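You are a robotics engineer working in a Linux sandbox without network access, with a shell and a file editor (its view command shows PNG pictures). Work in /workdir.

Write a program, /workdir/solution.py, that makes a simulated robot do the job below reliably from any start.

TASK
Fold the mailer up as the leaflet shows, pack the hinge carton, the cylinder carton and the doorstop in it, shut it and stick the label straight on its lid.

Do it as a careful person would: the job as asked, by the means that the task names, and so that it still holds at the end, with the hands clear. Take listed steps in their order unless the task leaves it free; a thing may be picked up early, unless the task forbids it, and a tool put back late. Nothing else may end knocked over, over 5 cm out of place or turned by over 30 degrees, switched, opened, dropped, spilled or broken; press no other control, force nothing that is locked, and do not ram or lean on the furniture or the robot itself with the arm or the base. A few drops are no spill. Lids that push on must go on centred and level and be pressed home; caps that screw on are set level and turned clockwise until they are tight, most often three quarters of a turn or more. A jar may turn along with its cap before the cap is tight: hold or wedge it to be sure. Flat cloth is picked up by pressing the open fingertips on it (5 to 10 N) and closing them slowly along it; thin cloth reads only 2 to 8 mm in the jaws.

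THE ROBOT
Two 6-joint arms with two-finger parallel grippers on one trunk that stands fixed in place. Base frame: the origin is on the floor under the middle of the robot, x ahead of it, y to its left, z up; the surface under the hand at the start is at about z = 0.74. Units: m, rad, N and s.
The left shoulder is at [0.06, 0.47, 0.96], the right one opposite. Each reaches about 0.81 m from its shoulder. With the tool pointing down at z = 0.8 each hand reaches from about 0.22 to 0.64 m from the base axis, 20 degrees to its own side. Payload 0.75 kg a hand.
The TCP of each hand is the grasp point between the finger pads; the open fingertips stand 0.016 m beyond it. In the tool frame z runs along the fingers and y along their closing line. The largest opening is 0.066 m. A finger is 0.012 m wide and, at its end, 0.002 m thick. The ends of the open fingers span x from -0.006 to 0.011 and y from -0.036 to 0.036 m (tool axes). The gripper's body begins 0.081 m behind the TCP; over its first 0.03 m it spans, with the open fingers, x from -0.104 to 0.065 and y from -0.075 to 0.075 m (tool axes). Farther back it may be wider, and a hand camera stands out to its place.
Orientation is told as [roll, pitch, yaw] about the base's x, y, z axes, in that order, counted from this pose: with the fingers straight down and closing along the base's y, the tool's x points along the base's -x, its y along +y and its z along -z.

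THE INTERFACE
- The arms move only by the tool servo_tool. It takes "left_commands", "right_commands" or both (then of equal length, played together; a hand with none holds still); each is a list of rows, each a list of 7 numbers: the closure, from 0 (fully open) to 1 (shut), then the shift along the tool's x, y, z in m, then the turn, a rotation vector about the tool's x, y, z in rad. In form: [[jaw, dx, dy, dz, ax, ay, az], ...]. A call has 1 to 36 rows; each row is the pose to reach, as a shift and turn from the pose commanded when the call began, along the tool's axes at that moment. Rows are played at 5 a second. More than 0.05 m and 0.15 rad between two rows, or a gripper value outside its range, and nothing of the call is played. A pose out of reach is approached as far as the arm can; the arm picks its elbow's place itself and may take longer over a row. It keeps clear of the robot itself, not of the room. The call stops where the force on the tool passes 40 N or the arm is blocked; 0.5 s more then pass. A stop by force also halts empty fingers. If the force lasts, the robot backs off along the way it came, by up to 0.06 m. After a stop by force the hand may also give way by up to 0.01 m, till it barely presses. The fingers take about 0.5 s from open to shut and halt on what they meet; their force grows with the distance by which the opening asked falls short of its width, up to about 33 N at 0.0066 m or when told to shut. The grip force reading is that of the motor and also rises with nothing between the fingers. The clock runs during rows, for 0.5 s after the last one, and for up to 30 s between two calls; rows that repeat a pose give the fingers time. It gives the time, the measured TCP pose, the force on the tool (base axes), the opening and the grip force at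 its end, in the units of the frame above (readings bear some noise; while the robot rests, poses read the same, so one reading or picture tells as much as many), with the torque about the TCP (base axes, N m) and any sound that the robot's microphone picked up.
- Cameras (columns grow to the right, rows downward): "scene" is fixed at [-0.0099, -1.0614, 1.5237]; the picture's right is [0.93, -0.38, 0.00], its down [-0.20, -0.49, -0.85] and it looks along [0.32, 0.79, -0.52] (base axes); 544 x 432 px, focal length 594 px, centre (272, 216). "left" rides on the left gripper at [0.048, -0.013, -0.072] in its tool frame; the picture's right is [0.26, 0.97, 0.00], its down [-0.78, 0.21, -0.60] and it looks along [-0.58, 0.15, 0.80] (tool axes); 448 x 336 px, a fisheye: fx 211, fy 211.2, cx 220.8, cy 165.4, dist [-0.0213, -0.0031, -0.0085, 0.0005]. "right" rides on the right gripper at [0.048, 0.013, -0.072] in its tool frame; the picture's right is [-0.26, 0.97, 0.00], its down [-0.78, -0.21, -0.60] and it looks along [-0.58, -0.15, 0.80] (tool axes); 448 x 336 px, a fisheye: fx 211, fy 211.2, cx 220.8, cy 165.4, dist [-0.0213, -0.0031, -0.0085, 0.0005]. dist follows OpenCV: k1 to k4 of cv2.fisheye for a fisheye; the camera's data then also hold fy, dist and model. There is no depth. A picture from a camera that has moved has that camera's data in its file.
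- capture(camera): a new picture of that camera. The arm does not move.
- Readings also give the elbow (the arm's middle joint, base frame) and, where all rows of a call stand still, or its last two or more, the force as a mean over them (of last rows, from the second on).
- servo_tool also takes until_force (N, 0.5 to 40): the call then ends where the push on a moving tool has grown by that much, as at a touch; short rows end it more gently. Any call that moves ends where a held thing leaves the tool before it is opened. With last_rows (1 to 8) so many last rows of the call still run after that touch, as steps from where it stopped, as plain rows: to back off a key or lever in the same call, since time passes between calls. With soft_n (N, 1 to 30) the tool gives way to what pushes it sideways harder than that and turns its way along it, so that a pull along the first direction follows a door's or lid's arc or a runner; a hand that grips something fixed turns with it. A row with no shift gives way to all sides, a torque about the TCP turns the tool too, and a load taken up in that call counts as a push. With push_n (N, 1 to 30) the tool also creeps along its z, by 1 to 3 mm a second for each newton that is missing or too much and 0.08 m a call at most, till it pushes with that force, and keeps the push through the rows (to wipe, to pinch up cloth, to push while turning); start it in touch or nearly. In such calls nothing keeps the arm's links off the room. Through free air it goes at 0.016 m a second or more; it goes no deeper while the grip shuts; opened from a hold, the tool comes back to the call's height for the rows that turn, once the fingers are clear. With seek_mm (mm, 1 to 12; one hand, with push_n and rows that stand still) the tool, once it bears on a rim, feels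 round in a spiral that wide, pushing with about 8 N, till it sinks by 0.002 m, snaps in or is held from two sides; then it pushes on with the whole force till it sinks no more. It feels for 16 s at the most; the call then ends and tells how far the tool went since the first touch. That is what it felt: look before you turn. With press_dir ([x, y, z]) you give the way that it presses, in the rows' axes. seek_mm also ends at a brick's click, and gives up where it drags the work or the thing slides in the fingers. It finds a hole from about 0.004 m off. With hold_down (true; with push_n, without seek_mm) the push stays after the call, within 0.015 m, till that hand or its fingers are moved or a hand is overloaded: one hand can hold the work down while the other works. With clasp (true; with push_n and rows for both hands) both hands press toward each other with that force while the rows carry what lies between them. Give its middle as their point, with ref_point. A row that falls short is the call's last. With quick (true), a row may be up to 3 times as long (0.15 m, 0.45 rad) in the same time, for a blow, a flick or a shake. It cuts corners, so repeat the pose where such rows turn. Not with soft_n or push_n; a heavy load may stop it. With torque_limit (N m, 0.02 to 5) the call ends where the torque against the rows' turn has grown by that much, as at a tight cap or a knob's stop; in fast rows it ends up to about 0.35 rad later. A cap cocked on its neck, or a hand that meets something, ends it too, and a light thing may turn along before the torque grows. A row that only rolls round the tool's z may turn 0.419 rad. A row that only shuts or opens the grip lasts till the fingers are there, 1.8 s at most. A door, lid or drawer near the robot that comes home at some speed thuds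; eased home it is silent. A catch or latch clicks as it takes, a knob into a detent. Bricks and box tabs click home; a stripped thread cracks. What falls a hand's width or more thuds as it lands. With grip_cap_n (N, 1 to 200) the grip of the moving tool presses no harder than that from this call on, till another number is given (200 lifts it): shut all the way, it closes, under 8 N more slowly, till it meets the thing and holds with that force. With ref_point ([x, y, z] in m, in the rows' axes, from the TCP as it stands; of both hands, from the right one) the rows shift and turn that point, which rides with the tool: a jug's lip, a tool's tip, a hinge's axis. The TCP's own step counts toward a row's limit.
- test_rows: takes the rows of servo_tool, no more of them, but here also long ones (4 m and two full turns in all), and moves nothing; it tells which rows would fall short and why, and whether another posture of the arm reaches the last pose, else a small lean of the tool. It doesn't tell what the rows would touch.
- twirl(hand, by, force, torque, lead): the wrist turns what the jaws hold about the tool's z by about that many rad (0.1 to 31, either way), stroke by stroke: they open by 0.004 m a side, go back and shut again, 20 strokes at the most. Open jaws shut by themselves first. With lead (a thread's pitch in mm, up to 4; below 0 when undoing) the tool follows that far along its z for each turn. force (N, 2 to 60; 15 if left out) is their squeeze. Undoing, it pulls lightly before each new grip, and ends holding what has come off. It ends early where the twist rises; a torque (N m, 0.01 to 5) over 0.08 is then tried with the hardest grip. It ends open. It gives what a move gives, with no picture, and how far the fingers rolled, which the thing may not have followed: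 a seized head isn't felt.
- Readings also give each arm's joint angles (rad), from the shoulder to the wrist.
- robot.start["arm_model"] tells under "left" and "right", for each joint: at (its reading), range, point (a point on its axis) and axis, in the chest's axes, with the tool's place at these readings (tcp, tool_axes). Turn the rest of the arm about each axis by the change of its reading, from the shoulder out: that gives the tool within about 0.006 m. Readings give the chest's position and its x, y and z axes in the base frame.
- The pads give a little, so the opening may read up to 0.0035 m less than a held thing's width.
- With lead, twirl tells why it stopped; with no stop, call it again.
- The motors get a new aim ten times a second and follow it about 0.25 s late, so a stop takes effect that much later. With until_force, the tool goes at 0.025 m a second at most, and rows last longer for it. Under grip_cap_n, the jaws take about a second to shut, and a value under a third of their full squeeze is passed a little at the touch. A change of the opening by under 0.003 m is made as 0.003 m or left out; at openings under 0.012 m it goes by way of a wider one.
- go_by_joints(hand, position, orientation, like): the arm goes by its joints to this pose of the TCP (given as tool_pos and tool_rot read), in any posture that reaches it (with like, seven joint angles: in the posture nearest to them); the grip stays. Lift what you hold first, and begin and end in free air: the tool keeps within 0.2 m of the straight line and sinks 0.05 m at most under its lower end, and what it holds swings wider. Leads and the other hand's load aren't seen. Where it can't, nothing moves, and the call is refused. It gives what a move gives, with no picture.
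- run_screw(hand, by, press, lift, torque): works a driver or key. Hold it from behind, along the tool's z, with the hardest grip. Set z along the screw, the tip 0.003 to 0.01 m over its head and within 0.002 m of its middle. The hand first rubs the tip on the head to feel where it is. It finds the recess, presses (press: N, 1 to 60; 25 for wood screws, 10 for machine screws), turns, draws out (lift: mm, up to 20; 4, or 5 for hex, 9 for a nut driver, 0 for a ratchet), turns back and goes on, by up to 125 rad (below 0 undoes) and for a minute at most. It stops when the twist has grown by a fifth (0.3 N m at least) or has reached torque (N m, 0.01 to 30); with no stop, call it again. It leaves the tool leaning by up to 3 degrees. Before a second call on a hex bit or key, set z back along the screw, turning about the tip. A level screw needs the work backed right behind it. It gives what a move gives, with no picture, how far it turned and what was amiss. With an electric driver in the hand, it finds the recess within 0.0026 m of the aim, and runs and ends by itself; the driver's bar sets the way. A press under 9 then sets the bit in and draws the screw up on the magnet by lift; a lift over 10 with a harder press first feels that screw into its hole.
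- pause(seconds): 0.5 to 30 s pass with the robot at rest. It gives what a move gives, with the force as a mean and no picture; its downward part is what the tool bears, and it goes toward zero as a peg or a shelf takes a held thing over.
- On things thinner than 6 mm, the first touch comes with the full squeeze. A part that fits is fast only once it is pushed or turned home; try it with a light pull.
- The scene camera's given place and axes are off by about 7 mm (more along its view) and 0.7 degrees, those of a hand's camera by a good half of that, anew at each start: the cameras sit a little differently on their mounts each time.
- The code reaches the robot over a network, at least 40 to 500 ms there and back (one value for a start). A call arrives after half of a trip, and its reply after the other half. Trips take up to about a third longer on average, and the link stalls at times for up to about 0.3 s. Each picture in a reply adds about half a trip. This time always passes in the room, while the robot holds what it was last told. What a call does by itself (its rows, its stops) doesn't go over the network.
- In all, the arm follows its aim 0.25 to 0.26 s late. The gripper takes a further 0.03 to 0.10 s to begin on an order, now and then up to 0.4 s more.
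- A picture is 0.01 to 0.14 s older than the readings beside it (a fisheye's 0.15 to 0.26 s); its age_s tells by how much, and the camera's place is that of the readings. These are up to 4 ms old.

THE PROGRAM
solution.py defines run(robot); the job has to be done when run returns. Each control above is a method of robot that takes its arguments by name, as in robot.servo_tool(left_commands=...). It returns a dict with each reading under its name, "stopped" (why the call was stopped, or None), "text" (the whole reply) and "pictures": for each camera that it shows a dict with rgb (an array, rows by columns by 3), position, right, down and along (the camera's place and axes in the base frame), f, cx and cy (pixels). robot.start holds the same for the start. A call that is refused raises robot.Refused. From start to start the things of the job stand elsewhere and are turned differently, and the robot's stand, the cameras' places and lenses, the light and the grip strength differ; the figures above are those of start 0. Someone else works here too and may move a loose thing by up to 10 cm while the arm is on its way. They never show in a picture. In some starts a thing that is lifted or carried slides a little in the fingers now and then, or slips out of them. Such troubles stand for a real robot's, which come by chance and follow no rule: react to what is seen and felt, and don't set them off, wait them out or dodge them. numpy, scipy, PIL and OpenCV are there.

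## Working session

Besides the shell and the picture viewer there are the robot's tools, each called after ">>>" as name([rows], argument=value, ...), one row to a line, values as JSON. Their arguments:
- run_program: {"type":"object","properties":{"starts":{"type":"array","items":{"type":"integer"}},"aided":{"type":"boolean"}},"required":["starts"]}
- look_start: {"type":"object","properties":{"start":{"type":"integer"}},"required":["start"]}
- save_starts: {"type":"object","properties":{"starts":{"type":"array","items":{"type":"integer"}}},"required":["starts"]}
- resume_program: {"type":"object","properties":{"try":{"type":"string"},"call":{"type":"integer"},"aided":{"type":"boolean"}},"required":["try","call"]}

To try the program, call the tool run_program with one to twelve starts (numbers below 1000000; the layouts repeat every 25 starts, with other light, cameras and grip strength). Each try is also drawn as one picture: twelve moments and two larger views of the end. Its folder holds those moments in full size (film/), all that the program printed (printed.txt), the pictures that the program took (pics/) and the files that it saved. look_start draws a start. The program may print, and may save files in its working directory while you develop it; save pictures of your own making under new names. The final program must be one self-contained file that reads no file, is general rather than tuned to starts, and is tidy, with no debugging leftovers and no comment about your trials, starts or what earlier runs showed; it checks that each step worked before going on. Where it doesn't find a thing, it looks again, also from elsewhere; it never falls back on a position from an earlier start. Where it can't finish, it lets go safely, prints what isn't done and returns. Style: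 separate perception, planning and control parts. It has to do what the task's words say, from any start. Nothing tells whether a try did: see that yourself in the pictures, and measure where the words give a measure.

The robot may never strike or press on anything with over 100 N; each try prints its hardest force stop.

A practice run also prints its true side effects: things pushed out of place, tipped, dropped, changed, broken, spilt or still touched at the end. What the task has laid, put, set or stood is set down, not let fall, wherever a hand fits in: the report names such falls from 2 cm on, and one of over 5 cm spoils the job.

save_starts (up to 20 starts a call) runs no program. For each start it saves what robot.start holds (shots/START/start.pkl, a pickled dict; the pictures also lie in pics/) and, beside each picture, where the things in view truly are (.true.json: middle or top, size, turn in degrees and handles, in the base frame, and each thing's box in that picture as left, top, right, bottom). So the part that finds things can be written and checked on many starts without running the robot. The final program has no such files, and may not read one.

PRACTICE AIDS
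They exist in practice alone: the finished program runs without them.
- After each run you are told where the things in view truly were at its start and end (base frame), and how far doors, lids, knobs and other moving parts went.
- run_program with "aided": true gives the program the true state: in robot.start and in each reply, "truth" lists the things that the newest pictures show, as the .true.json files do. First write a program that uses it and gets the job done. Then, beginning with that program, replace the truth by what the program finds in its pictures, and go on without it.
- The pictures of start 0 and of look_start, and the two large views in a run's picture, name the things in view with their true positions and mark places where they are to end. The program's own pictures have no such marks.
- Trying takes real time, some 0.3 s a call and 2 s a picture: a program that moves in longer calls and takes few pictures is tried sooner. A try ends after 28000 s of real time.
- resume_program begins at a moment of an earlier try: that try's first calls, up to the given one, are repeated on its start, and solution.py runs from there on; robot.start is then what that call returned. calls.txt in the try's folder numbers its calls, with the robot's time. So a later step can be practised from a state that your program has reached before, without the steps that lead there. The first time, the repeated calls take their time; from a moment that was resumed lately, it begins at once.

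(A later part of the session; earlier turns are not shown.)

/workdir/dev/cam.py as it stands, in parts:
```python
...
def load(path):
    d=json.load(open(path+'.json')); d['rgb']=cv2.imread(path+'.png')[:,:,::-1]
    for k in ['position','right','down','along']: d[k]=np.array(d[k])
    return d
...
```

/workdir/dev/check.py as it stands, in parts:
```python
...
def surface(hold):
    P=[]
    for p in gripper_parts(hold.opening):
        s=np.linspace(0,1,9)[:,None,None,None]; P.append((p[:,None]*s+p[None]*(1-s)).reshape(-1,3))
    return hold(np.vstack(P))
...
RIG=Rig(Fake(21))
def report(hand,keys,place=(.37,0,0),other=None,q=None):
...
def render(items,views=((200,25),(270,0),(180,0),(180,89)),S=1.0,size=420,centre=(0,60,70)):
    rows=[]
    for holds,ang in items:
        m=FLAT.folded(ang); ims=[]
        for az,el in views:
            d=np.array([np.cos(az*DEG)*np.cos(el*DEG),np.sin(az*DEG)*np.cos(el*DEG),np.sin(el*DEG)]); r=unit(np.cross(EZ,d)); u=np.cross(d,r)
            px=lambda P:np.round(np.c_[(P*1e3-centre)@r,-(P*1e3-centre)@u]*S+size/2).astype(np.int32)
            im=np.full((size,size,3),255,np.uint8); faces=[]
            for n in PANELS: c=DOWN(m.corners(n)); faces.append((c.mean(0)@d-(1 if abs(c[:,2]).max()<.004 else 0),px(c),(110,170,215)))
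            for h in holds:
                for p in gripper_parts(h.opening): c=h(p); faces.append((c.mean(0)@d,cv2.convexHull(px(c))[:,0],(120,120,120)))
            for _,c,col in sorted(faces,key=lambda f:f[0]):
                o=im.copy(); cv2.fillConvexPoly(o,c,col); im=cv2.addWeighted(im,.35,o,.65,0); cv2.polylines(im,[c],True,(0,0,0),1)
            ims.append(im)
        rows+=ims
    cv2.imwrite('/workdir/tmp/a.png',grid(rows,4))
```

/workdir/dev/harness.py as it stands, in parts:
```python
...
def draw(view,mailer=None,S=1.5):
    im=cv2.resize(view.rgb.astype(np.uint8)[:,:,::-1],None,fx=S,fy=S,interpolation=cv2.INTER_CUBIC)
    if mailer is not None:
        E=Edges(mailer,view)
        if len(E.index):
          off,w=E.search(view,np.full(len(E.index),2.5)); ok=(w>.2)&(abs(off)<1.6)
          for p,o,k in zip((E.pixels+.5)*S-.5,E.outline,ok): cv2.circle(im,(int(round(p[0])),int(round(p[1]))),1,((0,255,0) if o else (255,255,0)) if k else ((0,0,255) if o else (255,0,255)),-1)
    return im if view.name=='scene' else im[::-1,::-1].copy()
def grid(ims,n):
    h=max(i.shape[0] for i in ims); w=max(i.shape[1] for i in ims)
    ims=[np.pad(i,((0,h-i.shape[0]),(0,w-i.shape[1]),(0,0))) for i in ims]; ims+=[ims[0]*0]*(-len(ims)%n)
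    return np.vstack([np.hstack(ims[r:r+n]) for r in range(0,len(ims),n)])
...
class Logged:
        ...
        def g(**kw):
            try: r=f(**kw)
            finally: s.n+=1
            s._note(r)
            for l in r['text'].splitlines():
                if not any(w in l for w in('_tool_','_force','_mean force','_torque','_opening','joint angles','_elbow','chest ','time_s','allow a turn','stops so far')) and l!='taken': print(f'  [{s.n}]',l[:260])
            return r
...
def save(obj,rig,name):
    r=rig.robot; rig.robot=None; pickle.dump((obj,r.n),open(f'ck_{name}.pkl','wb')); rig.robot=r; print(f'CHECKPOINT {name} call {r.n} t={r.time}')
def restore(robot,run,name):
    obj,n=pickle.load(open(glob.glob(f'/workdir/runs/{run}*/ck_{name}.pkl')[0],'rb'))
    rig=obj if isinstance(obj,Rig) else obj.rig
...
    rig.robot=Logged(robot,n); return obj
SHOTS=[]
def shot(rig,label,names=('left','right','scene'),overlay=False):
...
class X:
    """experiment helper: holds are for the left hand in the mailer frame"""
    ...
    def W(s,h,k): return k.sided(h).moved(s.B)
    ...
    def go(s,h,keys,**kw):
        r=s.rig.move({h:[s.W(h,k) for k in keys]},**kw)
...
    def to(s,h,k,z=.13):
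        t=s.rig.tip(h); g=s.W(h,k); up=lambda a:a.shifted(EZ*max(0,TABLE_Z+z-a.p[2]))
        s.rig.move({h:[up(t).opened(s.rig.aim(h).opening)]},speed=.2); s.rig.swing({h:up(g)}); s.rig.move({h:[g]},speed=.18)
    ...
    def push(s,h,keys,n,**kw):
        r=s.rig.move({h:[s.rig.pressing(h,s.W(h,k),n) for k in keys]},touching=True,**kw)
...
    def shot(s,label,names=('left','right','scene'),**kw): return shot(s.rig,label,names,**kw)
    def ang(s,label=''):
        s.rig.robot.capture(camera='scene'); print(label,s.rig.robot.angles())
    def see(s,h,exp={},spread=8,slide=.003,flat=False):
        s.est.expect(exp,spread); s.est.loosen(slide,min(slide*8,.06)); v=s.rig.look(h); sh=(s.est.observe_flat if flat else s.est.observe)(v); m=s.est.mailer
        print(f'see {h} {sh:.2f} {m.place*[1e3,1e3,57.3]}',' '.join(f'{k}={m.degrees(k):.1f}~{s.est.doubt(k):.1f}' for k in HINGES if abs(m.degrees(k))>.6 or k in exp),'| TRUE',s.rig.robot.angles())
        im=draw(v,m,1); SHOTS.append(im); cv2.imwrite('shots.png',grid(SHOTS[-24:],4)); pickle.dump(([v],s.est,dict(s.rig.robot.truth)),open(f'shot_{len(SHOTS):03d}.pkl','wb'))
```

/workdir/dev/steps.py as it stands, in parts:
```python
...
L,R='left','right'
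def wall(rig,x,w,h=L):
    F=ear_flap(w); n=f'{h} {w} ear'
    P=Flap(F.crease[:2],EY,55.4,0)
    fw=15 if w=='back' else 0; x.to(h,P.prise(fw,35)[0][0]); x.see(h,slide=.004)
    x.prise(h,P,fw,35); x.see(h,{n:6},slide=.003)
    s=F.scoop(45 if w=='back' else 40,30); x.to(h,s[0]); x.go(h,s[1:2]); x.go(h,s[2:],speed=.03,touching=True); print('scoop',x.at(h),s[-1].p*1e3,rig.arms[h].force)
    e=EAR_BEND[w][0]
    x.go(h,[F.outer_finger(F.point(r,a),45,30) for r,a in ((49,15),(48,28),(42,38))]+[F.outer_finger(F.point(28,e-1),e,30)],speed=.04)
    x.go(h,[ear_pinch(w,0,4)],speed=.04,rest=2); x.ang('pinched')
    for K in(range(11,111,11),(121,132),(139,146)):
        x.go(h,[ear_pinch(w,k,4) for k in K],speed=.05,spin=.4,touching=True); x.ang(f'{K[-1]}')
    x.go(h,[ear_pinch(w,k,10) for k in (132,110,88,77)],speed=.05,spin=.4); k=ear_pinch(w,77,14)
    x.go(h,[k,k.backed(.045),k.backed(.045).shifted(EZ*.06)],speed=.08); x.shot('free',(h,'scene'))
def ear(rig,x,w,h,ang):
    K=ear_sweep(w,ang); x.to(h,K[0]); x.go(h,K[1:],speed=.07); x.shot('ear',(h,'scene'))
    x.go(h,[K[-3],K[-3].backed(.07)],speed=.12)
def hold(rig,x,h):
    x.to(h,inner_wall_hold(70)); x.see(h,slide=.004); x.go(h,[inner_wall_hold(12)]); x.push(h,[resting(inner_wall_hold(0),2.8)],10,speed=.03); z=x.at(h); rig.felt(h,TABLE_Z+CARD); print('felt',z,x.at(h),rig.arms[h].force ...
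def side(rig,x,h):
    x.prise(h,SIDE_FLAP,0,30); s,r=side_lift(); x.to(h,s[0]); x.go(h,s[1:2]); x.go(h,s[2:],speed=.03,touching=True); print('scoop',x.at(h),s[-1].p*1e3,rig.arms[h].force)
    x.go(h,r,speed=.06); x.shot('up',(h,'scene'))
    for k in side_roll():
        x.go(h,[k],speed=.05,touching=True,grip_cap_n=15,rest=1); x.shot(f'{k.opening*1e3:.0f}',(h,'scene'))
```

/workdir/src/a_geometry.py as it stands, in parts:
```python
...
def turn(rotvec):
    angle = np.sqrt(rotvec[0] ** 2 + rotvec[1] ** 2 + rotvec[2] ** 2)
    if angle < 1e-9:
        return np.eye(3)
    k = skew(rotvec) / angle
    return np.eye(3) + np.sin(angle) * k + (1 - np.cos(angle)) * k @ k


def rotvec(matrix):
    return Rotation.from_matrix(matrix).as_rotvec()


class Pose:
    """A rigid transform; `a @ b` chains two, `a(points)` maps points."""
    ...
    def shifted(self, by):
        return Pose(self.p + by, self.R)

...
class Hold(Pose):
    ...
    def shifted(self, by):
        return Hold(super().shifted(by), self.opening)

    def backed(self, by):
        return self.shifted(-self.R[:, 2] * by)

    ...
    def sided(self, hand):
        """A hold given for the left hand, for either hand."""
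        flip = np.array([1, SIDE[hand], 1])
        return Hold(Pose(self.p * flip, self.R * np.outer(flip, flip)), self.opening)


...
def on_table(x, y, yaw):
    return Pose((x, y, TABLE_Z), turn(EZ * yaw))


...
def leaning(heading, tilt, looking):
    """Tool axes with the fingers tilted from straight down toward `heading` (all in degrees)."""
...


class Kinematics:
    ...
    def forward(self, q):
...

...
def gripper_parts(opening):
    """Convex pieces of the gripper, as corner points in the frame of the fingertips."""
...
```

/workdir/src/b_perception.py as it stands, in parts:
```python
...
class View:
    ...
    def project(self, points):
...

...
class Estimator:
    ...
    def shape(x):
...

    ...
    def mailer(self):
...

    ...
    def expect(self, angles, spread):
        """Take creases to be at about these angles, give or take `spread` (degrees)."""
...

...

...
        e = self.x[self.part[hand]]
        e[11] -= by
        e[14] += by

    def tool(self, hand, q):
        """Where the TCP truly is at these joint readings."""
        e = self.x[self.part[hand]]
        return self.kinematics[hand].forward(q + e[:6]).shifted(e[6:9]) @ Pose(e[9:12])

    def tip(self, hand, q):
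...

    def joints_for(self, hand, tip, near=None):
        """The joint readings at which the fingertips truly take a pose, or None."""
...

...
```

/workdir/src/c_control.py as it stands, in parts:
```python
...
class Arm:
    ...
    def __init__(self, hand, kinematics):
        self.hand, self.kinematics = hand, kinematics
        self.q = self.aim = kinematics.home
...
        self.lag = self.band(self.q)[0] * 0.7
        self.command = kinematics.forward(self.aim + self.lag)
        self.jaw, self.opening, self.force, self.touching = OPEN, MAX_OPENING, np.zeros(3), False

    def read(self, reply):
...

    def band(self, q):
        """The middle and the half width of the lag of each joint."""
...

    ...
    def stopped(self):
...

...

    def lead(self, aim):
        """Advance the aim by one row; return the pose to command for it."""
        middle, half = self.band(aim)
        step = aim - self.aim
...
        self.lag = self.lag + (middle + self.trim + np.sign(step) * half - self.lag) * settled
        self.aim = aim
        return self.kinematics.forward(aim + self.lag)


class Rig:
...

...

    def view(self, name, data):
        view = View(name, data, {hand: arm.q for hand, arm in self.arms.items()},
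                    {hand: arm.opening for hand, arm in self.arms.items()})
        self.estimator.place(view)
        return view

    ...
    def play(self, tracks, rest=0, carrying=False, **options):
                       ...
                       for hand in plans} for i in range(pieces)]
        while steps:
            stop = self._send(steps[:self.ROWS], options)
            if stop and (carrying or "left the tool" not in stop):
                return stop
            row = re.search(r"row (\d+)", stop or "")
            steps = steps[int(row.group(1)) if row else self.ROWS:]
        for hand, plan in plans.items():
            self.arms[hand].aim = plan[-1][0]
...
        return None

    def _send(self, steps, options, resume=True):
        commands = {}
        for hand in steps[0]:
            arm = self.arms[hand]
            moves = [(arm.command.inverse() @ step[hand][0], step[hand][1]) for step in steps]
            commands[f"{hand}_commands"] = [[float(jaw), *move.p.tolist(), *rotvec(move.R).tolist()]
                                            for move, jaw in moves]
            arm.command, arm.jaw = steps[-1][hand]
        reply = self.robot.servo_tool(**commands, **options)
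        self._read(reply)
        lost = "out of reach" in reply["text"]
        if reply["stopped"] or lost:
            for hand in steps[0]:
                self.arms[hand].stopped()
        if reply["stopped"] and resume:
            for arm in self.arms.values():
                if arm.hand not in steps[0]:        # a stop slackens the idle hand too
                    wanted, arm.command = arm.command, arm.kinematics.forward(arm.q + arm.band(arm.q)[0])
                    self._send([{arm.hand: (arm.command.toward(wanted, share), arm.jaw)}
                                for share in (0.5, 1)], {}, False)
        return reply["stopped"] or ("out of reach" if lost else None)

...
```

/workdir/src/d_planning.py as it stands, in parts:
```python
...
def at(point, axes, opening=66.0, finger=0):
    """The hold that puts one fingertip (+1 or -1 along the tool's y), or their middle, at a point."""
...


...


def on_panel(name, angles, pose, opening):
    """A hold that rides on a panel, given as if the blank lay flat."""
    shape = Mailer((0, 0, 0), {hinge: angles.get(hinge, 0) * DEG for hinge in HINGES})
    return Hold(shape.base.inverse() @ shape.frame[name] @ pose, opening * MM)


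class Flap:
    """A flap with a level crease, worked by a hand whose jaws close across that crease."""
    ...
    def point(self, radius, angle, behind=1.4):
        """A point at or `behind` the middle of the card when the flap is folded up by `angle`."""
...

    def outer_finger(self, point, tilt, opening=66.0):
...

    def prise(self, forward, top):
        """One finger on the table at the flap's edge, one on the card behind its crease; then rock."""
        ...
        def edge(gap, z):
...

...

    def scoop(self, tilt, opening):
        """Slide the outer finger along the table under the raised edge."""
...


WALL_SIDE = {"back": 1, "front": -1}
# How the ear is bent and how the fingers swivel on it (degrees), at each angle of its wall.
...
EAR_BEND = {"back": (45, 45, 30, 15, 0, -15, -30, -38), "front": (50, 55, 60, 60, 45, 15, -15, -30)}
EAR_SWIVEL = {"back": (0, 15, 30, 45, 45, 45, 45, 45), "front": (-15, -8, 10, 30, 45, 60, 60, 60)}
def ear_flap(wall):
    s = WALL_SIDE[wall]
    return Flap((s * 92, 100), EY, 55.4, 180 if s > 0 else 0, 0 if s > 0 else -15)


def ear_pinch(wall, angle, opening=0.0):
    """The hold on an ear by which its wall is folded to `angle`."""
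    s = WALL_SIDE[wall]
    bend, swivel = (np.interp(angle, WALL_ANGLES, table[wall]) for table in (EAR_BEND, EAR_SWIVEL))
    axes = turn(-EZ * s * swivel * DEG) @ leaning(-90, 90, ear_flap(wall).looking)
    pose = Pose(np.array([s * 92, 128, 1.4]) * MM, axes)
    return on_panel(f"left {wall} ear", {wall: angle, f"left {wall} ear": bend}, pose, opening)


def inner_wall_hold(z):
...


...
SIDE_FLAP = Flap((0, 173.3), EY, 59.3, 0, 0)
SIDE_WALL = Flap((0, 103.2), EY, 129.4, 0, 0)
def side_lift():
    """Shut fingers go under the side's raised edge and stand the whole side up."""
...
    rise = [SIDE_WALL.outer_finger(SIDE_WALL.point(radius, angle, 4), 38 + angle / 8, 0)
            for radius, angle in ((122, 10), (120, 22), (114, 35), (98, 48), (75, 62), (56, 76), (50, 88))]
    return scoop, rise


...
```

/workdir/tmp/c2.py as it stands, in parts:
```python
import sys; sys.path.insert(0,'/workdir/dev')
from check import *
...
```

```bash
cd /workdir
python - <<'E'
s=open('src/c_control.py').read()
s=s.replace('''        self.aim, self.lag = self.q, np.zeros(6)
        self.command = self.kinematics.forward(self.q)
''','''        self.aim, self.lag = self.q, self.band(self.q)[0]
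        self.command = self.kinematics.forward(self.q + self.lag)

    def arrived(self):
        """Learn from where a free move ended."""
        self.trim = self.trim + 0.25 * (self.aim - self.q).clip(-0.01, 0.01)
''').replace('''        self.q = self.aim = kinematics.home
''','''        self.q = self.aim = kinematics.home
        self.trim = np.zeros(6)
''').replace('''(middle + np.sign(step) * half - self.lag) * (1 - np.exp(-np.abs(step) / 0.004))''','''(middle + self.trim + np.sign(step) * half - self.lag) * settled''').replace('''        step = aim - self.aim
''','''        step = aim - self.aim
        settled = 1 - np.exp(-np.abs(step) / 0.004)
''').replace('''arm.command, arm.kinematics.forward(arm.q)
''','''arm.command, arm.kinematics.forward(arm.q + arm.band(arm.q)[0])
''').replace('''            self.arms[hand].aim = plan[-1][0]
''','''            self.arms[hand].aim = plan[-1][0]
            if not self.arms[hand].touching and len(plan) > 3:
                self.arms[hand].arrived()
''').replace('''    def view(self''','''    def felt(self, hand, height):
        """Take note that the fingertips rest on something at a known height."""
        hold = self.tip(hand)
        lowest = hold(np.vstack(gripper_parts(hold.opening)))[:, 2].min()
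        self.estimator.raise_arm(hand, np.clip(height - lowest, -4 * MM, 4 * MM))

    def view(self''')
open('src/c_control.py','w').write(s)
s=open('src/b_perception.py').read()
s=s.replace('''    def tool(self, hand, q):''','''    def raise_arm(self, hand, by):
        """Correct the height of a hand's fingertips, leaving its camera where it was."""
        e = self.x[self.part[hand]]
        e[11] -= by
        e[14] += by

    def tool(self, hand, q):''')
open('src/b_perception.py','w').write(s)
s=open('src/d_planning.py').read()
a=s.index('    def scoop'); b=s.index('WALL_SIDE =')
s=s[:a]+'''    def scoop(self, tilt, opening):
        """Slide the outer finger along the table under the raised edge."""
        return [resting(self.outer_finger(self.point(self.length + gap, 0), tilt, opening), z)
                for gap, z in ((15, 45), (13, 7), (8, -0.5), (-6, -0.5))]


'''+s[b:]
s=s.replace('''def on_panel(''','''def resting(hold, z):
    """The same hold at the height at which its lowest point is at z."""
    return hold.shifted(EZ * (z * MM - hold(np.vstack(gripper_parts(hold.opening)))[:, 2].min()))


def on_panel(''')
a=s.index('    scoop = [SIDE_WALL'); b=s.index('    rise = [')
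s=s[:a]+'    scoop = SIDE_WALL.scoop(38, 0)\n'+s[b:]
open('src/d_planning.py','w').write(s)
s=open('dev/harness.py').read()
s=s.replace("    rig.robot=Logged(robot,n); return obj","    for a in rig.arms.values(): a.__dict__.setdefault('trim',np.zeros(6))\n    rig.robot=Logged(robot,n); return obj")
s=s.replace("        if r: print('STOP',r)","        if r: raise SystemExit('STOP '+r)")
open('dev/harness.py','w').write(s)
s=open('dev/steps.py').read()
s=s.replace("x.push(h,[inner_wall_hold(7.4)],16,speed=.03)","x.push(h,[resting(inner_wall_hold(0),2.8)],10,speed=.03); z=x.at(h); rig.felt(h,TABLE_Z+CARD); print('felt',z,x.at(h),rig.arms[h].force)")
s=s.replace("x.go(h,s[2:],speed=.03,touching=True)","x.go(h,s[2:],speed=.03,touching=True); print('scoop',x.at(h),s[-1].p*1e3,rig.arms[h].force)")
open('dev/steps.py','w').write(s)
E
cat > dev/sel.py <<'E'
"""sel.py run i j k ... : small mosaic of chosen shots (negative = from the end)"""
import sys,glob; sys.path.insert(0,'/workdir/dev')
from harness import *
fs=sorted(glob.glob(f'/workdir/runs/{sys.argv[1]}*/shot_*.pkl')); ims=[]
for i in sys.argv[2:]:
    vs,est,_=pickle.load(open(fs[int(i.rstrip('o'))],'rb'))
    for v in vs:
        im=draw(v,est.mailer if i.endswith('o') else None,1 if v.name!='scene' else 2)
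        if v.name=='scene':
            c=(v.project(est.mailer.base((0.02,0,0.06)))*2).astype(int); y,x=np.clip(c[1]-168,0,864-336),np.clip(c[0]-224,0,1088-448); im=im[y:y+336,x:x+448].copy()
        cv2.putText(im,i,(5,20),0,.6,(0,255,255),2); ims.append(im)
cv2.imwrite('/workdir/tmp/a.png',grid(ims,min(4,len(ims)))); print(len(fs))
E
sed -i 's/^    x.est.expect({.back.:65,.lid.:-8},8)/&; rig.felt(R,TABLE_Z+CARD); rig.estimator.raise_arm(L,-.001)/' solution.py
cat > solution.py <<'E'
import sys; sys.path.insert(0,'/workdir/dev')
from steps import *
def run(robot):
    rig=restore(robot,'029','back'); x=X(rig)
    x.est.expect({'back':65,'lid':-8,'left back ear':0},8); rig.felt(R,TABLE_Z+CARD); rig.estimator.raise_arm(L,-.001)
    wall(rig,x,'front'); x.est.expect({'front':72,'left front ear':0,'left back ear':0},8); save(rig,rig,'front')
    ear(rig,x,'front',L,72); ear(rig,x,'back',L,64); x.est.expect({'left front ear':75,'left back ear':75},10)
    hold(rig,x,L); save(rig,rig,'lears')
    x.go(R,[inner_wall_hold(100)])
    ear(rig,x,'front',R,72); ear(rig,x,'back',R,64); x.est.expect({'right front ear':75,'right back ear':75},10)
    x.to(R,SIDE_FLAP.prise(0,30)[0][0]); x.see(R); save(rig,rig,'ears')
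    side(rig,x,R); save(rig,rig,'rolled')
E
```

```text
(no output)
```

>>> resume_program(try="029_start21", call=78, aided=true)

```text
start 21: the program crashed; ended at 138 s after 26 calls; force stops 0; side effects: order box left front ear is still touched; order box right inner is still touched; picture: runs/032_start21/film.png
truly, at the start (base frame, m): mailer middle [0.353, -0.014, 0.741], turned -85.0 degrees; hinge carton middle [0.369, 0.321, 0.749], turned 62.0 degrees; mailer inside top [0.357, -0.014, 0.743], turned -85.0 degrees; cylinder carton middle [0.471, 0.327, 0.75], turned -37.0 degrees; doorstop middle [0.607, 0.208, 0.75], turned -28.0 degrees; label middle [0.446, -0.392, 0.815], turned -84.0 degrees; mailer right outer wall middle [0.365, -0.149, 0.741], turned to 0.0 degrees (shut 90.0, open 0.0); mailer right front ear middle [0.272, -0.149, 0.741], turned to -0.0 degrees (shut 90.0, open 0.0); mailer right wall top middle [0.368, -0.184, 0.741], turned to 0.0 degrees (shut 90.0, open 0.0); mailer front wall middle [0.26, -0.023, 0.741], turned to 0.0 degrees (shut 90.0, open 0.0); mailer right back ear middle [0.455, -0.133, 0.741], turned to 0.0 degrees (shut 90.0, open 0.0); mailer right inner wall middle [0.371, -0.218, 0.741], turned to 0.0 degrees (shut 90.0, open 0.0); mailer back wall middle [0.445, -0.006, 0.741], turned to -0.0 degrees (shut 90.0, open 0.0); mailer left outer wall middle [0.341, 0.12, 0.741], turned to 0.0 degrees (shut 90.0, open 0.0); mailer left front ear middle [0.25, 0.104, 0.741], turned to -0.0 degrees (shut 90.0, open 0.0); mailer right lid wing middle [0.547, -0.113, 0.741], turned to 0.0 degrees (shut 90.0, open 0.0)
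truly, at the end (base frame, m): mailer middle [0.362, 0.008, 0.747], turned -93.0 degrees; hinge carton middle [0.369, 0.321, 0.749], turned 62.0 degrees; mailer inside top [0.366, 0.008, 0.749], turned -93.0 degrees; cylinder carton middle [0.471, 0.327, 0.75], turned -37.0 degrees; doorstop middle [0.607, 0.208, 0.75], turned -28.0 degrees; label middle [0.446, -0.392, 0.815], turned -84.0 degrees; mailer left front ear middle [0.291, 0.124, 0.788], turned to 58.8 degrees (shut 90.0, open 0.0); mailer right inner wall middle [0.353, -0.195, 0.741], turned to 0.0 degrees (shut 90.0, open 0.0); mailer right wall top middle [0.355, -0.161, 0.741], turned to 0.7 degrees (shut 90.0, open 0.0); mailer left outer wall middle [0.368, 0.143, 0.754], turned to -0.1 degrees (shut 90.0, open 0.0); mailer left wall top middle [0.37, 0.178, 0.755], turned to 0.1 degrees (shut 90.0, open 0.0); mailer right outer wall middle [0.356, -0.126, 0.742], turned to 2.1 degrees (shut 90.0, open 0.0); mailer left inner wall middle [0.371, 0.212, 0.757], turned to 0.0 degrees (shut 90.0, open 0.0); mailer front wall middle [0.273, 0.012, 0.762], turned to 28.8 degrees (shut 90.0, open 0.0); mailer right back ear middle [0.434, -0.123, 0.766], turned to -0.8 degrees (shut 90.0, open 0.0); mailer right front ear middle [0.269, -0.116, 0.756], turned to 1.3 degrees (shut 90.0, open 0.0)
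truly, parts that move: mailer right outer wall turns from 90 (shut) to 0 (open) degrees: 0 at the start, 0 to 2.1 on the way, 2.1 at the end; mailer right front ear turns from 90 (shut) to 0 (open) degrees: -0 at the start, -0 to 1.5 on the way, 1.3 at the end; mailer right wall top turns from 90 (shut) to 0 (open) degrees: 0 at the start, -0.1 to 0.7 on the way, 0.7 at the end; mailer front wall turns from 90 (shut) to 0 (open) degrees: 0 at the start, 0 to 28.8 on the way, 28.8 at the end; mailer right back ear turns from 90 (shut) to 0 (open) degrees: 0 at the start, -1.4 to 0 on the way, -0.8 at the end; mailer right inner wall turns from 90 (shut) to 0 (open) degrees: 0 at the start, 0 to 0.5 on the way, 0 at the end; mailer back wall turns from 90 (shut) to 0 (open) degrees: -0 at the start, -0 to -0 on the way, -0 at the end; mailer left outer wall turns from 90 (shut) to 0 (open) degrees: 0 at the start, -0.1 to 0 on the way, -0.1 at the end
see left 0.62 [355.6   6.6  -0.6] back=69.1~4.7 lid=-9.5~7.6 left back ear=5.4~6.0 | TRUE mailer [0.352, 0.003, 0.742] -1.0 t0 Lwing=1 Lback ear=-3 Rback ear=-1 Rfront ear=1 back~=60
prise top mailer [0.352, 0.003, 0.742] -1.0 t0 Lfront ear=34 Rback ear=-1 Rfront ear=1 back~=62
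prised mailer [0.352, 0.003, 0.742] -1.0 t0 Lfront ear=12 Rback ear=-1 Rfront ear=1 back~=62
see left 0.72 [355.1   7.5  -1.1] back=67.5~3.2 lid=-9.4~6.2 left front ear=12.4~5.1 left back ear=4.3~4.5 | TRUE mailer [0.352, 0.003, 0.742] -1.0 t0 Lfront ear=12 Rback ear=-1 Rfront ear=1 back~=62
scoop [-91.3 137.6  13.3] [-92.  137.9  11.4] [-4.   4.4  4.7]
pinched mailer [0.352, 0.003, 0.748] -1.0 t3 Lfront ear=37 Rtop=1 Router=2 Rback ear=-1 Rfront ear=2 back~=54
  [103] stopped in row 21 (left hand): the arm was blocked; the commanded pose is now the measured one
STOP stopped in row 21 (left hand): the arm was blocked; the commanded pose is now the measured one
```

```bash
cd /workdir; ls runs/032_start21/film | tail -4; python - <<'E'
import cv2,glob,numpy as np
fs=sorted(glob.glob('/workdir/runs/032_start21/film/*'))
im=cv2.imread('/workdir/runs/032_start21/film.png'); print(im.shape)
cv2.imwrite('/workdir/tmp/a.png',im[int(im.shape[0]*.55):])
E
```

```text
08_128s.png
09_133s.png
10_133s.png
11_138s.png
(1000, 1280, 3)
```

View /workdir/tmp/a.png

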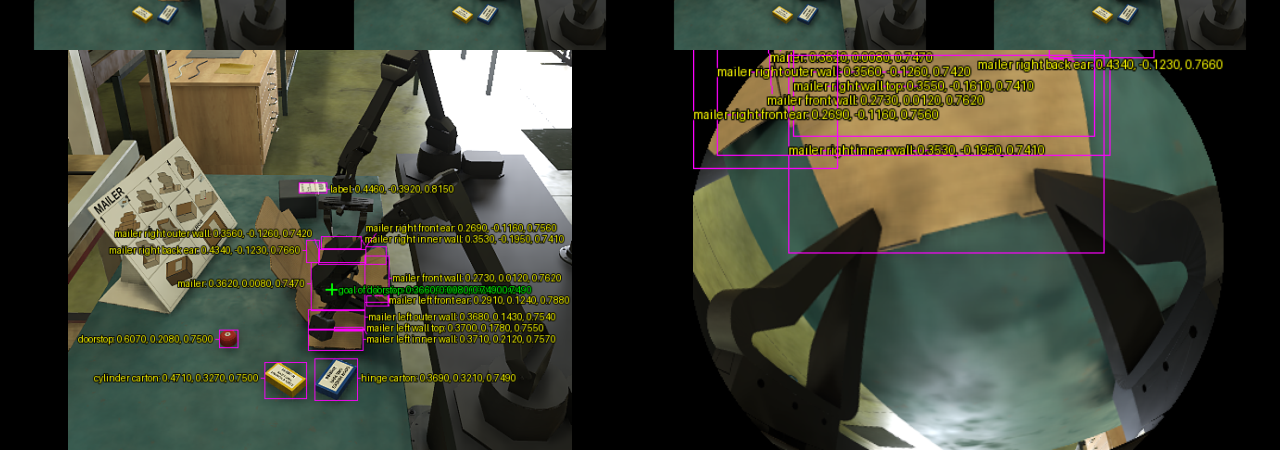

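```bash
cd /workdir; python - <<'E'
import sys; sys.path.insert(0,'/workdir/dev')
from check import *
H=resting(at((15,-70,0),leaning(90,25,0),0),2.8); bk={'back':62,'lid':-8}
for H in (resting(at((12,70,0),leaning(-90,30,0),0),2.8),resting(at((15,60,0),leaning(-90,20,-20),0),2.8)):
  report('right',[(H.sided('right'),{**bk,'front':w}) for w in (0,90,135)],(.35,0,0),ear_pinch('front',100,4))
E
cat > solution.py <<'E'
import sys; sys.path.insert(0,'/workdir/dev')
from steps import *
def run(robot):
    rig=restore(robot,'029','back'); x=X(rig); h=L; w='front'
    x.est.expect({'back':65,'lid':-8,'left back ear':0},8); rig.felt(R,TABLE_Z+CARD); rig.estimator.raise_arm(L,-.001)
    H=resting(at((12,70,0),leaning(-90,30,0),0),2.8)
    x.go(R,[inner_wall_hold(60),H.shifted(EY*.05+EZ*.08),H.shifted(EZ*.015)]); x.push(R,[H],10,speed=.03)
    F=ear_flap(w); n=f'{h} {w} ear'; P=Flap(F.crease[:2],EY,55.4,0)
    x.to(h,P.prise(0,35)[0][0]); x.see(h,slide=.004); x.prise(h,P,0,35); x.see(h,{n:6},slide=.003)
    s=F.scoop(40,30); x.to(h,s[0]); x.go(h,s[1:2]); x.go(h,s[2:],speed=.03,touching=True)
    e=EAR_BEND[w][0]
    x.go(h,[F.outer_finger(F.point(r,a),45,30) for r,a in ((49,15),(48,28),(42,38))]+[F.outer_finger(F.point(28,e-1),e,30)],speed=.04)
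    x.go(h,[ear_pinch(w,0,7)],speed=.04,rest=2); x.shot('pinched',(h,)); save(rig,rig,'fork')
    for k in range(11,147,15):
        x.go(h,[ear_pinch(w,k-7,7),ear_pinch(w,k,7)],speed=.05,spin=.4,touching=True); g=x.W(h,ear_pinch(w,k,7)); t=rig.tip(h)
        print((t.p-g.p)*1e3,rotvec(t.R@g.R.T)/DEG,rig.arms[h].force,end=' '); x.ang(f'{k}')
        if k in(41,71,131): x.shot(f'{k}',(h,'scene'))
    x.go(h,[ear_pinch(w,k,12) for k in (132,110,88,77)],speed=.05,spin=.4); k=ear_pinch(w,77,14)
    x.go(h,[k,k.backed(.045),k.backed(.045).shifted(EZ*.06)],speed=.08); x.shot('free',(h,'scene')); save(rig,rig,'front')
E
```

```text
[ 12.  -70.    3.8]    o 0 z  3/ 39 st 127 q3 1.78 q4 0.9 q5 0.49 q6 0.0 oth100 floor:f-+0 floor:f++1 lid:d405+5 Rwing:d405-9
[ 12.  -70.    3.8]    o 0 z  3/ 39 st 127 q3 1.78 q4 0.9 q5 0.49 q6 0.0 oth100 floor:f-+0 floor:f++1 lid:d405+5 Rwing:d405-9
[ 12.  -70.    3.8]    o 0 z  3/ 39 st 127 q3 1.78 q4 0.9 q5 0.49 q6 0.0 oth100 floor:f-+0 floor:f++1 front:f++8 front:f-+8 lid:d405+5 Rfront ear:f-+7 Rwing:d405-9
[ 15. -60.   4.]       o 0 z  3/ 55 st 125 q3 1.62 q4 0.4 q5 0.60 q6 0.2 oth76 floor:f-+0 floor:f++1 lid:d405-3
[ 15. -60.   4.]       o 0 z  3/ 55 st 125 q3 1.62 q4 0.4 q5 0.60 q6 0.2 oth76 floor:f-+0 floor:f++1 lid:d405-3
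[ 15. -60.   4.]       o 0 z  3/ 55 st 125 q3 1.62 q4 0.4 q5 0.60 q6 0.2 oth76 floor:f-+0 floor:f++1 front:f++8 lid:d405-3
```

>>> resume_program(try="029_start21", call=78, aided=true)

```text
start 21: the program ran to its end; ended at 164 s after 57 calls; force stops 0; side effects: order box is still touched; order box front is still touched; picture: runs/033_start21/film.png
truly, at the start (base frame, m): mailer middle [0.353, -0.014, 0.741], turned -85.0 degrees; hinge carton middle [0.369, 0.321, 0.749], turned 62.0 degrees; mailer inside top [0.357, -0.014, 0.743], turned -85.0 degrees; cylinder carton middle [0.471, 0.327, 0.75], turned -37.0 degrees; doorstop middle [0.607, 0.208, 0.75], turned -28.0 degrees; label middle [0.446, -0.392, 0.815], turned -84.0 degrees; mailer right outer wall middle [0.365, -0.149, 0.741], turned to 0.0 degrees (shut 90.0, open 0.0); mailer right front ear middle [0.272, -0.149, 0.741], turned to -0.0 degrees (shut 90.0, open 0.0); mailer right wall top middle [0.368, -0.184, 0.741], turned to 0.0 degrees (shut 90.0, open 0.0); mailer front wall middle [0.26, -0.023, 0.741], turned to 0.0 degrees (shut 90.0, open 0.0); mailer right back ear middle [0.455, -0.133, 0.741], turned to 0.0 degrees (shut 90.0, open 0.0); mailer right inner wall middle [0.371, -0.218, 0.741], turned to 0.0 degrees (shut 90.0, open 0.0); mailer back wall middle [0.445, -0.006, 0.741], turned to -0.0 degrees (shut 90.0, open 0.0); mailer left outer wall middle [0.341, 0.12, 0.741], turned to 0.0 degrees (shut 90.0, open 0.0); mailer left front ear middle [0.25, 0.104, 0.741], turned to -0.0 degrees (shut 90.0, open 0.0); mailer right lid wing middle [0.547, -0.113, 0.741], turned to 0.0 degrees (shut 90.0, open 0.0)
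truly, at the end (base frame, m): mailer middle [0.4, 0.04, 0.742], turned -72.0 degrees; hinge carton middle [0.364, 0.329, 0.749], turned 54.0 degrees; mailer inside top [0.404, 0.041, 0.743], turned -72.0 degrees; cylinder carton middle [0.471, 0.327, 0.75], turned -37.0 degrees; doorstop middle [0.607, 0.208, 0.75], turned -28.0 degrees; label middle [0.446, -0.392, 0.815], turned -84.0 degrees; mailer right front ear middle [0.353, -0.109, 0.744], turned to 0.8 degrees (shut 90.0, open 0.0); mailer right outer wall middle [0.442, -0.088, 0.742], turned to 0.3 degrees (shut 90.0, open 0.0); mailer right wall top middle [0.453, -0.121, 0.742], turned to -0.1 degrees (shut 90.0, open 0.0); mailer front wall middle [0.312, 0.012, 0.744], turned to 4.0 degrees (shut 90.0, open 0.0); mailer right inner wall middle [0.463, -0.154, 0.742], turned to 0.1 degrees (shut 90.0, open 0.0); mailer left front ear middle [0.277, 0.128, 0.761], turned to 38.5 degrees (shut 90.0, open 0.0); mailer left outer wall middle [0.359, 0.169, 0.742], turned to 0.0 degrees (shut 90.0, open 0.0); mailer left wall top middle [0.348, 0.202, 0.742], turned to 0.1 degrees (shut 90.0, open 0.0); mailer right back ear middle [0.515, -0.057, 0.766], turned to -0.9 degrees (shut 90.0, open 0.0); mailer left back ear middle [0.437, 0.186, 0.765], turned to -2.8 degrees (shut 90.0, open 0.0)
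truly, parts that move: mailer right outer wall turns from 90 (shut) to 0 (open) degrees: 0 at the start, 0 to 0.4 on the way, 0.3 at the end; mailer right front ear turns from 90 (shut) to 0 (open) degrees: -0 at the start, -0 to 1.3 on the way, 0.8 at the end; mailer right wall top turns from 90 (shut) to 0 (open) degrees: 0 at the start, -0.1 to 0 on the way, -0.1 at the end; mailer front wall turns from 90 (shut) to 0 (open) degrees: 0 at the start, 0 to 23.4 on the way, 4 at the end; mailer right back ear turns from 90 (shut) to 0 (open) degrees: 0 at the start, -1.4 to 0 on the way, -0.9 at the end; mailer right inner wall turns from 90 (shut) to 0 (open) degrees: 0 at the start, 0 to 0.1 on the way, 0.1 at the end; mailer back wall turns from 90 (shut) to 0 (open) degrees: -0 at the start, -0 to 61.2 on the way, 56.7 at the end; mailer left outer wall turns from 90 (shut) to 0 (open) degrees: 0 at the start, 0 to 0 on the way, 0 at the end
nt ear=12 Rfront ear=1
pinched | mailer [0.355, 0.007, 0.741] -1.0 t0 Lfront ear=42 Rback ear=-1 back=57 Rfront ear=1 | l:[-92.5 118.   21.5] Fz-5 o6.7 r:[ 14.  -71.7   3.1] Fz10 o0.0
CHECKPOINT fork call 104 t=138.9
[0.1 0.1 0.3] [ 0.1 -0.4  0.2] [-7.4  4.4  3.2] 11 mailer [0.355, 0.007, 0.741] -1.0 t0 Lfront ear=51 Rback ear=-1 back=57 Rfront ear=1 front=2
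[-0.2  0.1 -0.3] [ 0.2 -0.4 -0.1] [-8.   4.8  3.3] 26 mailer [0.356, 0.007, 0.741] -1.0 t0 Lfront ear=60 Rback ear=-1 back=57 Rfront ear=1 front=2
[-1.5  0.6  0.1] [-0.2 -0.3 -0.5] [-8.6  6.4  1.9] 41 mailer [0.358, 0.008, 0.742] -3.0 t0 Lfront ear=65 Rback ear=-1 back=57 Rfront ear=1 front=5
41 | mailer [0.359, 0.008, 0.742] -3.0 t0 Lfront ear=65 Rback ear=-1 back=57 Rfront ear=1 | l:[-70.2 114.9  39.7] Fz2 o7.8 r:[ 14.4 -71.6   3.1] Fz8 o0.0
[-4.2  1.2 -2.4] [-0.1 -0.7 -1.9] [-10.    7.3   2.2] 56 mailer [0.362, 0.005, 0.742] -3.0 t0 Lfront ear=63 Rback ear=-1 back=57 Rfront ear=1
[-4.7 -0.4  0.4] [-0.6 -0.4 -2.2] [-5.8  3.7  3.3] 71 mailer [0.367, 0.005, 0.742] -4.0 t0 Lfront ear=62 Rback ear=-1 back=57 Rfront ear=1
71 | mailer [0.367, 0.005, 0.742] -4.0 t0 Lfront ear=62 Rback ear=-1 back=57 Rfront ear=1 | l:[-54.  115.   38.3] Fz3 o9.9 r:[ 16.9 -73.2   3.1] Fz6 o0.0
[-6.5 -5.7  4.5] [-2.1 -1.5 -3.5] [-1.1 -1.7  6.9] 86 mailer [0.378, 0.009, 0.741] 2.0 t0 Lfront ear=60 Rfront ear=1 Rback ear=-1 front=18 back~=56
[-2.3 -9.3 10.7] [-3.6 -2.9 -4.3] [ 4.1 -8.9  1.7] 101 mailer [0.401, 0.034, 0.741] 16.0 t0 Lfront ear=68 Rfront ear=1 front=23 Lback ear=-3 back~=51
  [123] stopped in row 6 (left hand): the held thing left the tool; the commanded pose is now the measured one
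[ 0.3 -2.1  3. ] [-0.6 -0.4 -0.5] [ 2.8 -1.4 -0.1] 116 mailer [0.405, 0.039, 0.742] 16.0 t0 Lfront ear=68 Rfront ear=1 front=6 Lback ear=-3 back~=50
[-0.1 -0.  -0.7] [0.1 0.1 0.3] [-5.6  4.3  3.7] 131 mailer [0.405, 0.039, 0.742] 16.0 t0 Lfront ear=71 Rfront ear=1 front=6 Lback ear=-3 back~=50
131 | mailer [0.405, 0.039, 0.742] 16.0 t0 Lfront ear=71 Rfront ear=1 front=6 Lback ear=-3 Rback ear=-1 back~=50 | l:[-46.5 127.2  28. ] Fz4 o6.7 r:[ 17.  -72.    2.7] Fz10 o0.0
[-0.3  0.2 -1.3] [-0.1  0.1  0.4] [-7.1  4.4  2.7] 146 mailer [0.405, 0.039, 0.742] 16.0 t0 Lfront ear=74 Rfront ear=1 front=5 Lback ear=-3 Rback ear=-1 back~=50
free | mailer [0.4, 0.04, 0.742] 18.0 t0 Rfront ear=1 front=4 Lfront ear=38 Rback ear=-1 Lback ear=-3 back~=51 | l:[-25.6 138.7 127.5] Fz-6 o14.8 r:[ 17.4 -71.8   2.8] Fz11 o0.0
CHECKPOINT front call 135 t=163.8
```

```bash
cd /workdir; cat > tmp/c3.py <<'E'
import sys; sys.path.insert(0,'/workdir/dev')
from check import *
def fork(wall,w,e,psi,look):
    s=WALL_SIDE[wall]; R=turn(-EZ*s*psi*DEG)@leaning(-90,90,look)
    return on_panel(f'left {wall} ear',{wall:w,f'left {wall} ear':e},Pose(np.array([s*100,126,1.4])*MM,R),4)
B=on_table(.36,0,0)
for w,es,ps in ((0,(45,55),(-15,0,15)),(22,(30,45),(0,15,30)),(44,(15,30,45),(15,30,45)),(66,(0,15,30),(30,45,60)),(88,(-15,0,15),(30,45,60,75)),(110,(-30,-15,0),(30,45,60,75)),(140,(-40,-25),(30,45,60,75))):
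  print('w',w,ps)
  for e in es:
    out=[]
    for psi in ps:
        h=fork('front',w,e,psi,0); q=RIG.estimator.joints_for('left',B@h); S=B(surface(h)); low=S[S[:,2]<.86]
        z=h(np.vstack(gripper_parts(.004)[4:]))[:,2].min()*1e3
        out.append('   none                 ' if q is None else f"{q[3]:4.1f} {q[4]:.2f} {q[5]:4.1f} z{z:3.0f} s{(low[:,0].min()-.175)*1e3:3.0f}")
    print(f'{e:4d}',' | '.join(out))
E
python tmp/c3.py
```

```text
w 0 (-15, 0, 15)
  45  1.5 0.78 -0.7 z 16 s 47 |  2.0 0.60 -1.2 z 25 s 25 |  2.8 0.61 -1.7 z 18 s -1
  55  1.2 0.69 -0.4 z 37 s 47 |  1.6 0.39 -0.7 z 48 s 25 |  2.9 0.30 -1.8 z 39 s -1
w 22 (0, 15, 30)
  30  1.8 1.02 -0.9 z -9 s 44 |  2.2 0.89 -1.1 z  3 s 22 |  2.8 0.83 -1.4 z 13 s -2
  45  1.4 0.82 -0.5 z 23 s 53 |  1.8 0.56 -0.7 z 37 s 31 |  2.6 0.38 -1.3 z 46 s  7
w 44 (15, 30, 45)
  15  2.1 1.17 -0.8 z-17 s 26 |  2.5 0.97 -0.9 z  3 s  2 |  3.0 0.73 -1.1 z 18 s-18
  30  1.8 0.93 -0.5 z 10 s 48 |  2.1 0.66 -0.6 z 29 s 28 |  2.7 0.39 -1.0 z 43 s  3
  45  1.3 0.85 -0.1 z 35 s 69 |  1.4 0.53 -0.0 z 55 s 49 |  1.5 0.19 -0.0 z 69 s 25
w 66 (30, 45, 60)
   0  2.5 1.05 -0.4 z-16 s  2 |  2.7 0.66 -0.4 z 18 s -7 | -3.0 0.26 -0.8 z 53 s-11
  15  2.0 0.86 -0.2 z  1 s 33 |  2.1 0.51 -0.1 z 36 s 18 |  2.1 0.13  0.0 z 66 s  7
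  30  1.5 0.82  0.1 z 18 s 58 |  1.4 0.51  0.3 z 54 s 44 |  0.9 0.25  1.0 z 79 s 28
w 88 (30, 45, 60, 75)
 -15  2.6 0.98  0.0 z-10 s  7 |  2.4 0.53  0.2 z 27 s  9 |  1.5 0.19  1.3 z 65 s 15 |  0.2 0.42  2.6 z101 s 23
   0  2.1 0.94  0.2 z -9 s 43 |  1.9 0.59  0.5 z 29 s 43 |  1.2 0.37  1.3 z 66 s 43 |  0.3 0.50  2.2 z102 s 43
  15  1.6 0.98  0.4 z -7 s 68 |  1.4 0.72  0.7 z 30 s 63 |  0.9 0.56  1.2 z 68 s 61 |  0.3 0.60  1.9 z104 s 57
w 110 (30, 45, 60, 75)
 -30  2.5 0.69  0.6 z 14 s 11 |  1.8 0.39  1.3 z 50 s 30 |  0.8 0.50  2.3 z 82 s 49 |  0.4 0.82  2.6 z 96 s 95
 -15  2.1 0.85  0.7 z -0 s 40 |  1.6 0.63  1.2 z 35 s 51 |  0.9 0.66  1.9 z 71 s 78 |  0.5 0.88  2.3 z 87 s100
   0  1.7 1.02  0.8 z-15 s 68 |  1.3 0.85  1.2 z 20 s 76 |  0.9 0.83  1.6 z 56 s 83 |  0.5 0.96  2.0 z 78 s125
w 140 (30, 45, 60, 75)
 -40  1.6 0.56  1.9 z 45 s 38 |  1.0 0.77  2.4 z 58 s 63 |  0.7 1.08  2.6 z 59 s112 |  0.6 1.41  2.8 z 48 s137
 -25  1.6 0.85  1.6 z 17 s 59 |  1.1 0.94  2.0 z 30 s 86 |  0.8 1.16  2.3 z 41 s115 |  0.6 1.44  2.5 z 37 s141
```

```bash
cd /workdir
python - <<'E'
import re
s=open('src/d_planning.py').read()
s=re.sub(r'EAR_BEND = .*','EAR_BEND = (45, 45, 30, 15, 0, -15, -30, -38)',s)
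s=re.sub(r'EAR_SWIVEL = .*','EAR_SWIVEL = {"back": (0, 15, 30, 45, 45, 45, 45, 45), "front": (-8, 10, 29, 43, 47, 52, 52, 52)}',s)
s=s.replace('table[wall]) for table in (EAR_BEND, EAR_SWIVEL))','table) for table in (EAR_BEND, EAR_SWIVEL[wall]))').replace('0 if s > 0 else -15)','EAR_SWIVEL[wall][0])').replace('s * 92, 128','s * 97, 126').replace('Flap((s * 92, 100)','Flap((s * 95, 100)')
open('src/d_planning.py','w').write(s)
s=open('dev/steps.py').read()
s=s.replace('e=EAR_BEND[w][0]','e=EAR_BEND[0]').replace("F.scoop(45 if w=='back' else 40,30)","F.scoop(42,30)").replace('ear_pinch(w,0,4)','ear_pinch(w,0,5)').replace('ear_pinch(w,k,4)','ear_pinch(w,k,5)').replace('(range(11,111,11),(121,132),(139,146))','((11,22,33,44),(55,66),(77,88,99,110),(121,132),(139,146))')
open('dev/steps.py','w').write(s)
E
cat > solution.py <<'E'
import sys; sys.path.insert(0,'/workdir/dev')
from steps import *
def run(robot):
    rig=restore(robot,'029','back'); x=X(rig)
    x.est.expect({'back':65,'lid':-8,'left back ear':0},8); rig.felt(R,TABLE_Z+CARD); rig.estimator.raise_arm(L,-.001)
    wall(rig,x,'front'); x.est.expect({'front':72,'left front ear':0,'left back ear':0},8); x.see(L); save(rig,rig,'front')
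    ear(rig,x,'front',L,72); ear(rig,x,'back',L,64); x.est.expect({'left front ear':75,'left back ear':75},10)
    hold(rig,x,L); save(rig,rig,'lears')
    x.go(R,[inner_wall_hold(100)])
    ear(rig,x,'front',R,72); ear(rig,x,'back',R,64); x.est.expect({'right front ear':75,'right back ear':75},10)
    x.to(R,SIDE_FLAP.prise(0,30)[0][0]); x.see(R); save(rig,rig,'ears')
    side(rig,x,R); save(rig,rig,'rolled')
E
```

```text
(no output)
```

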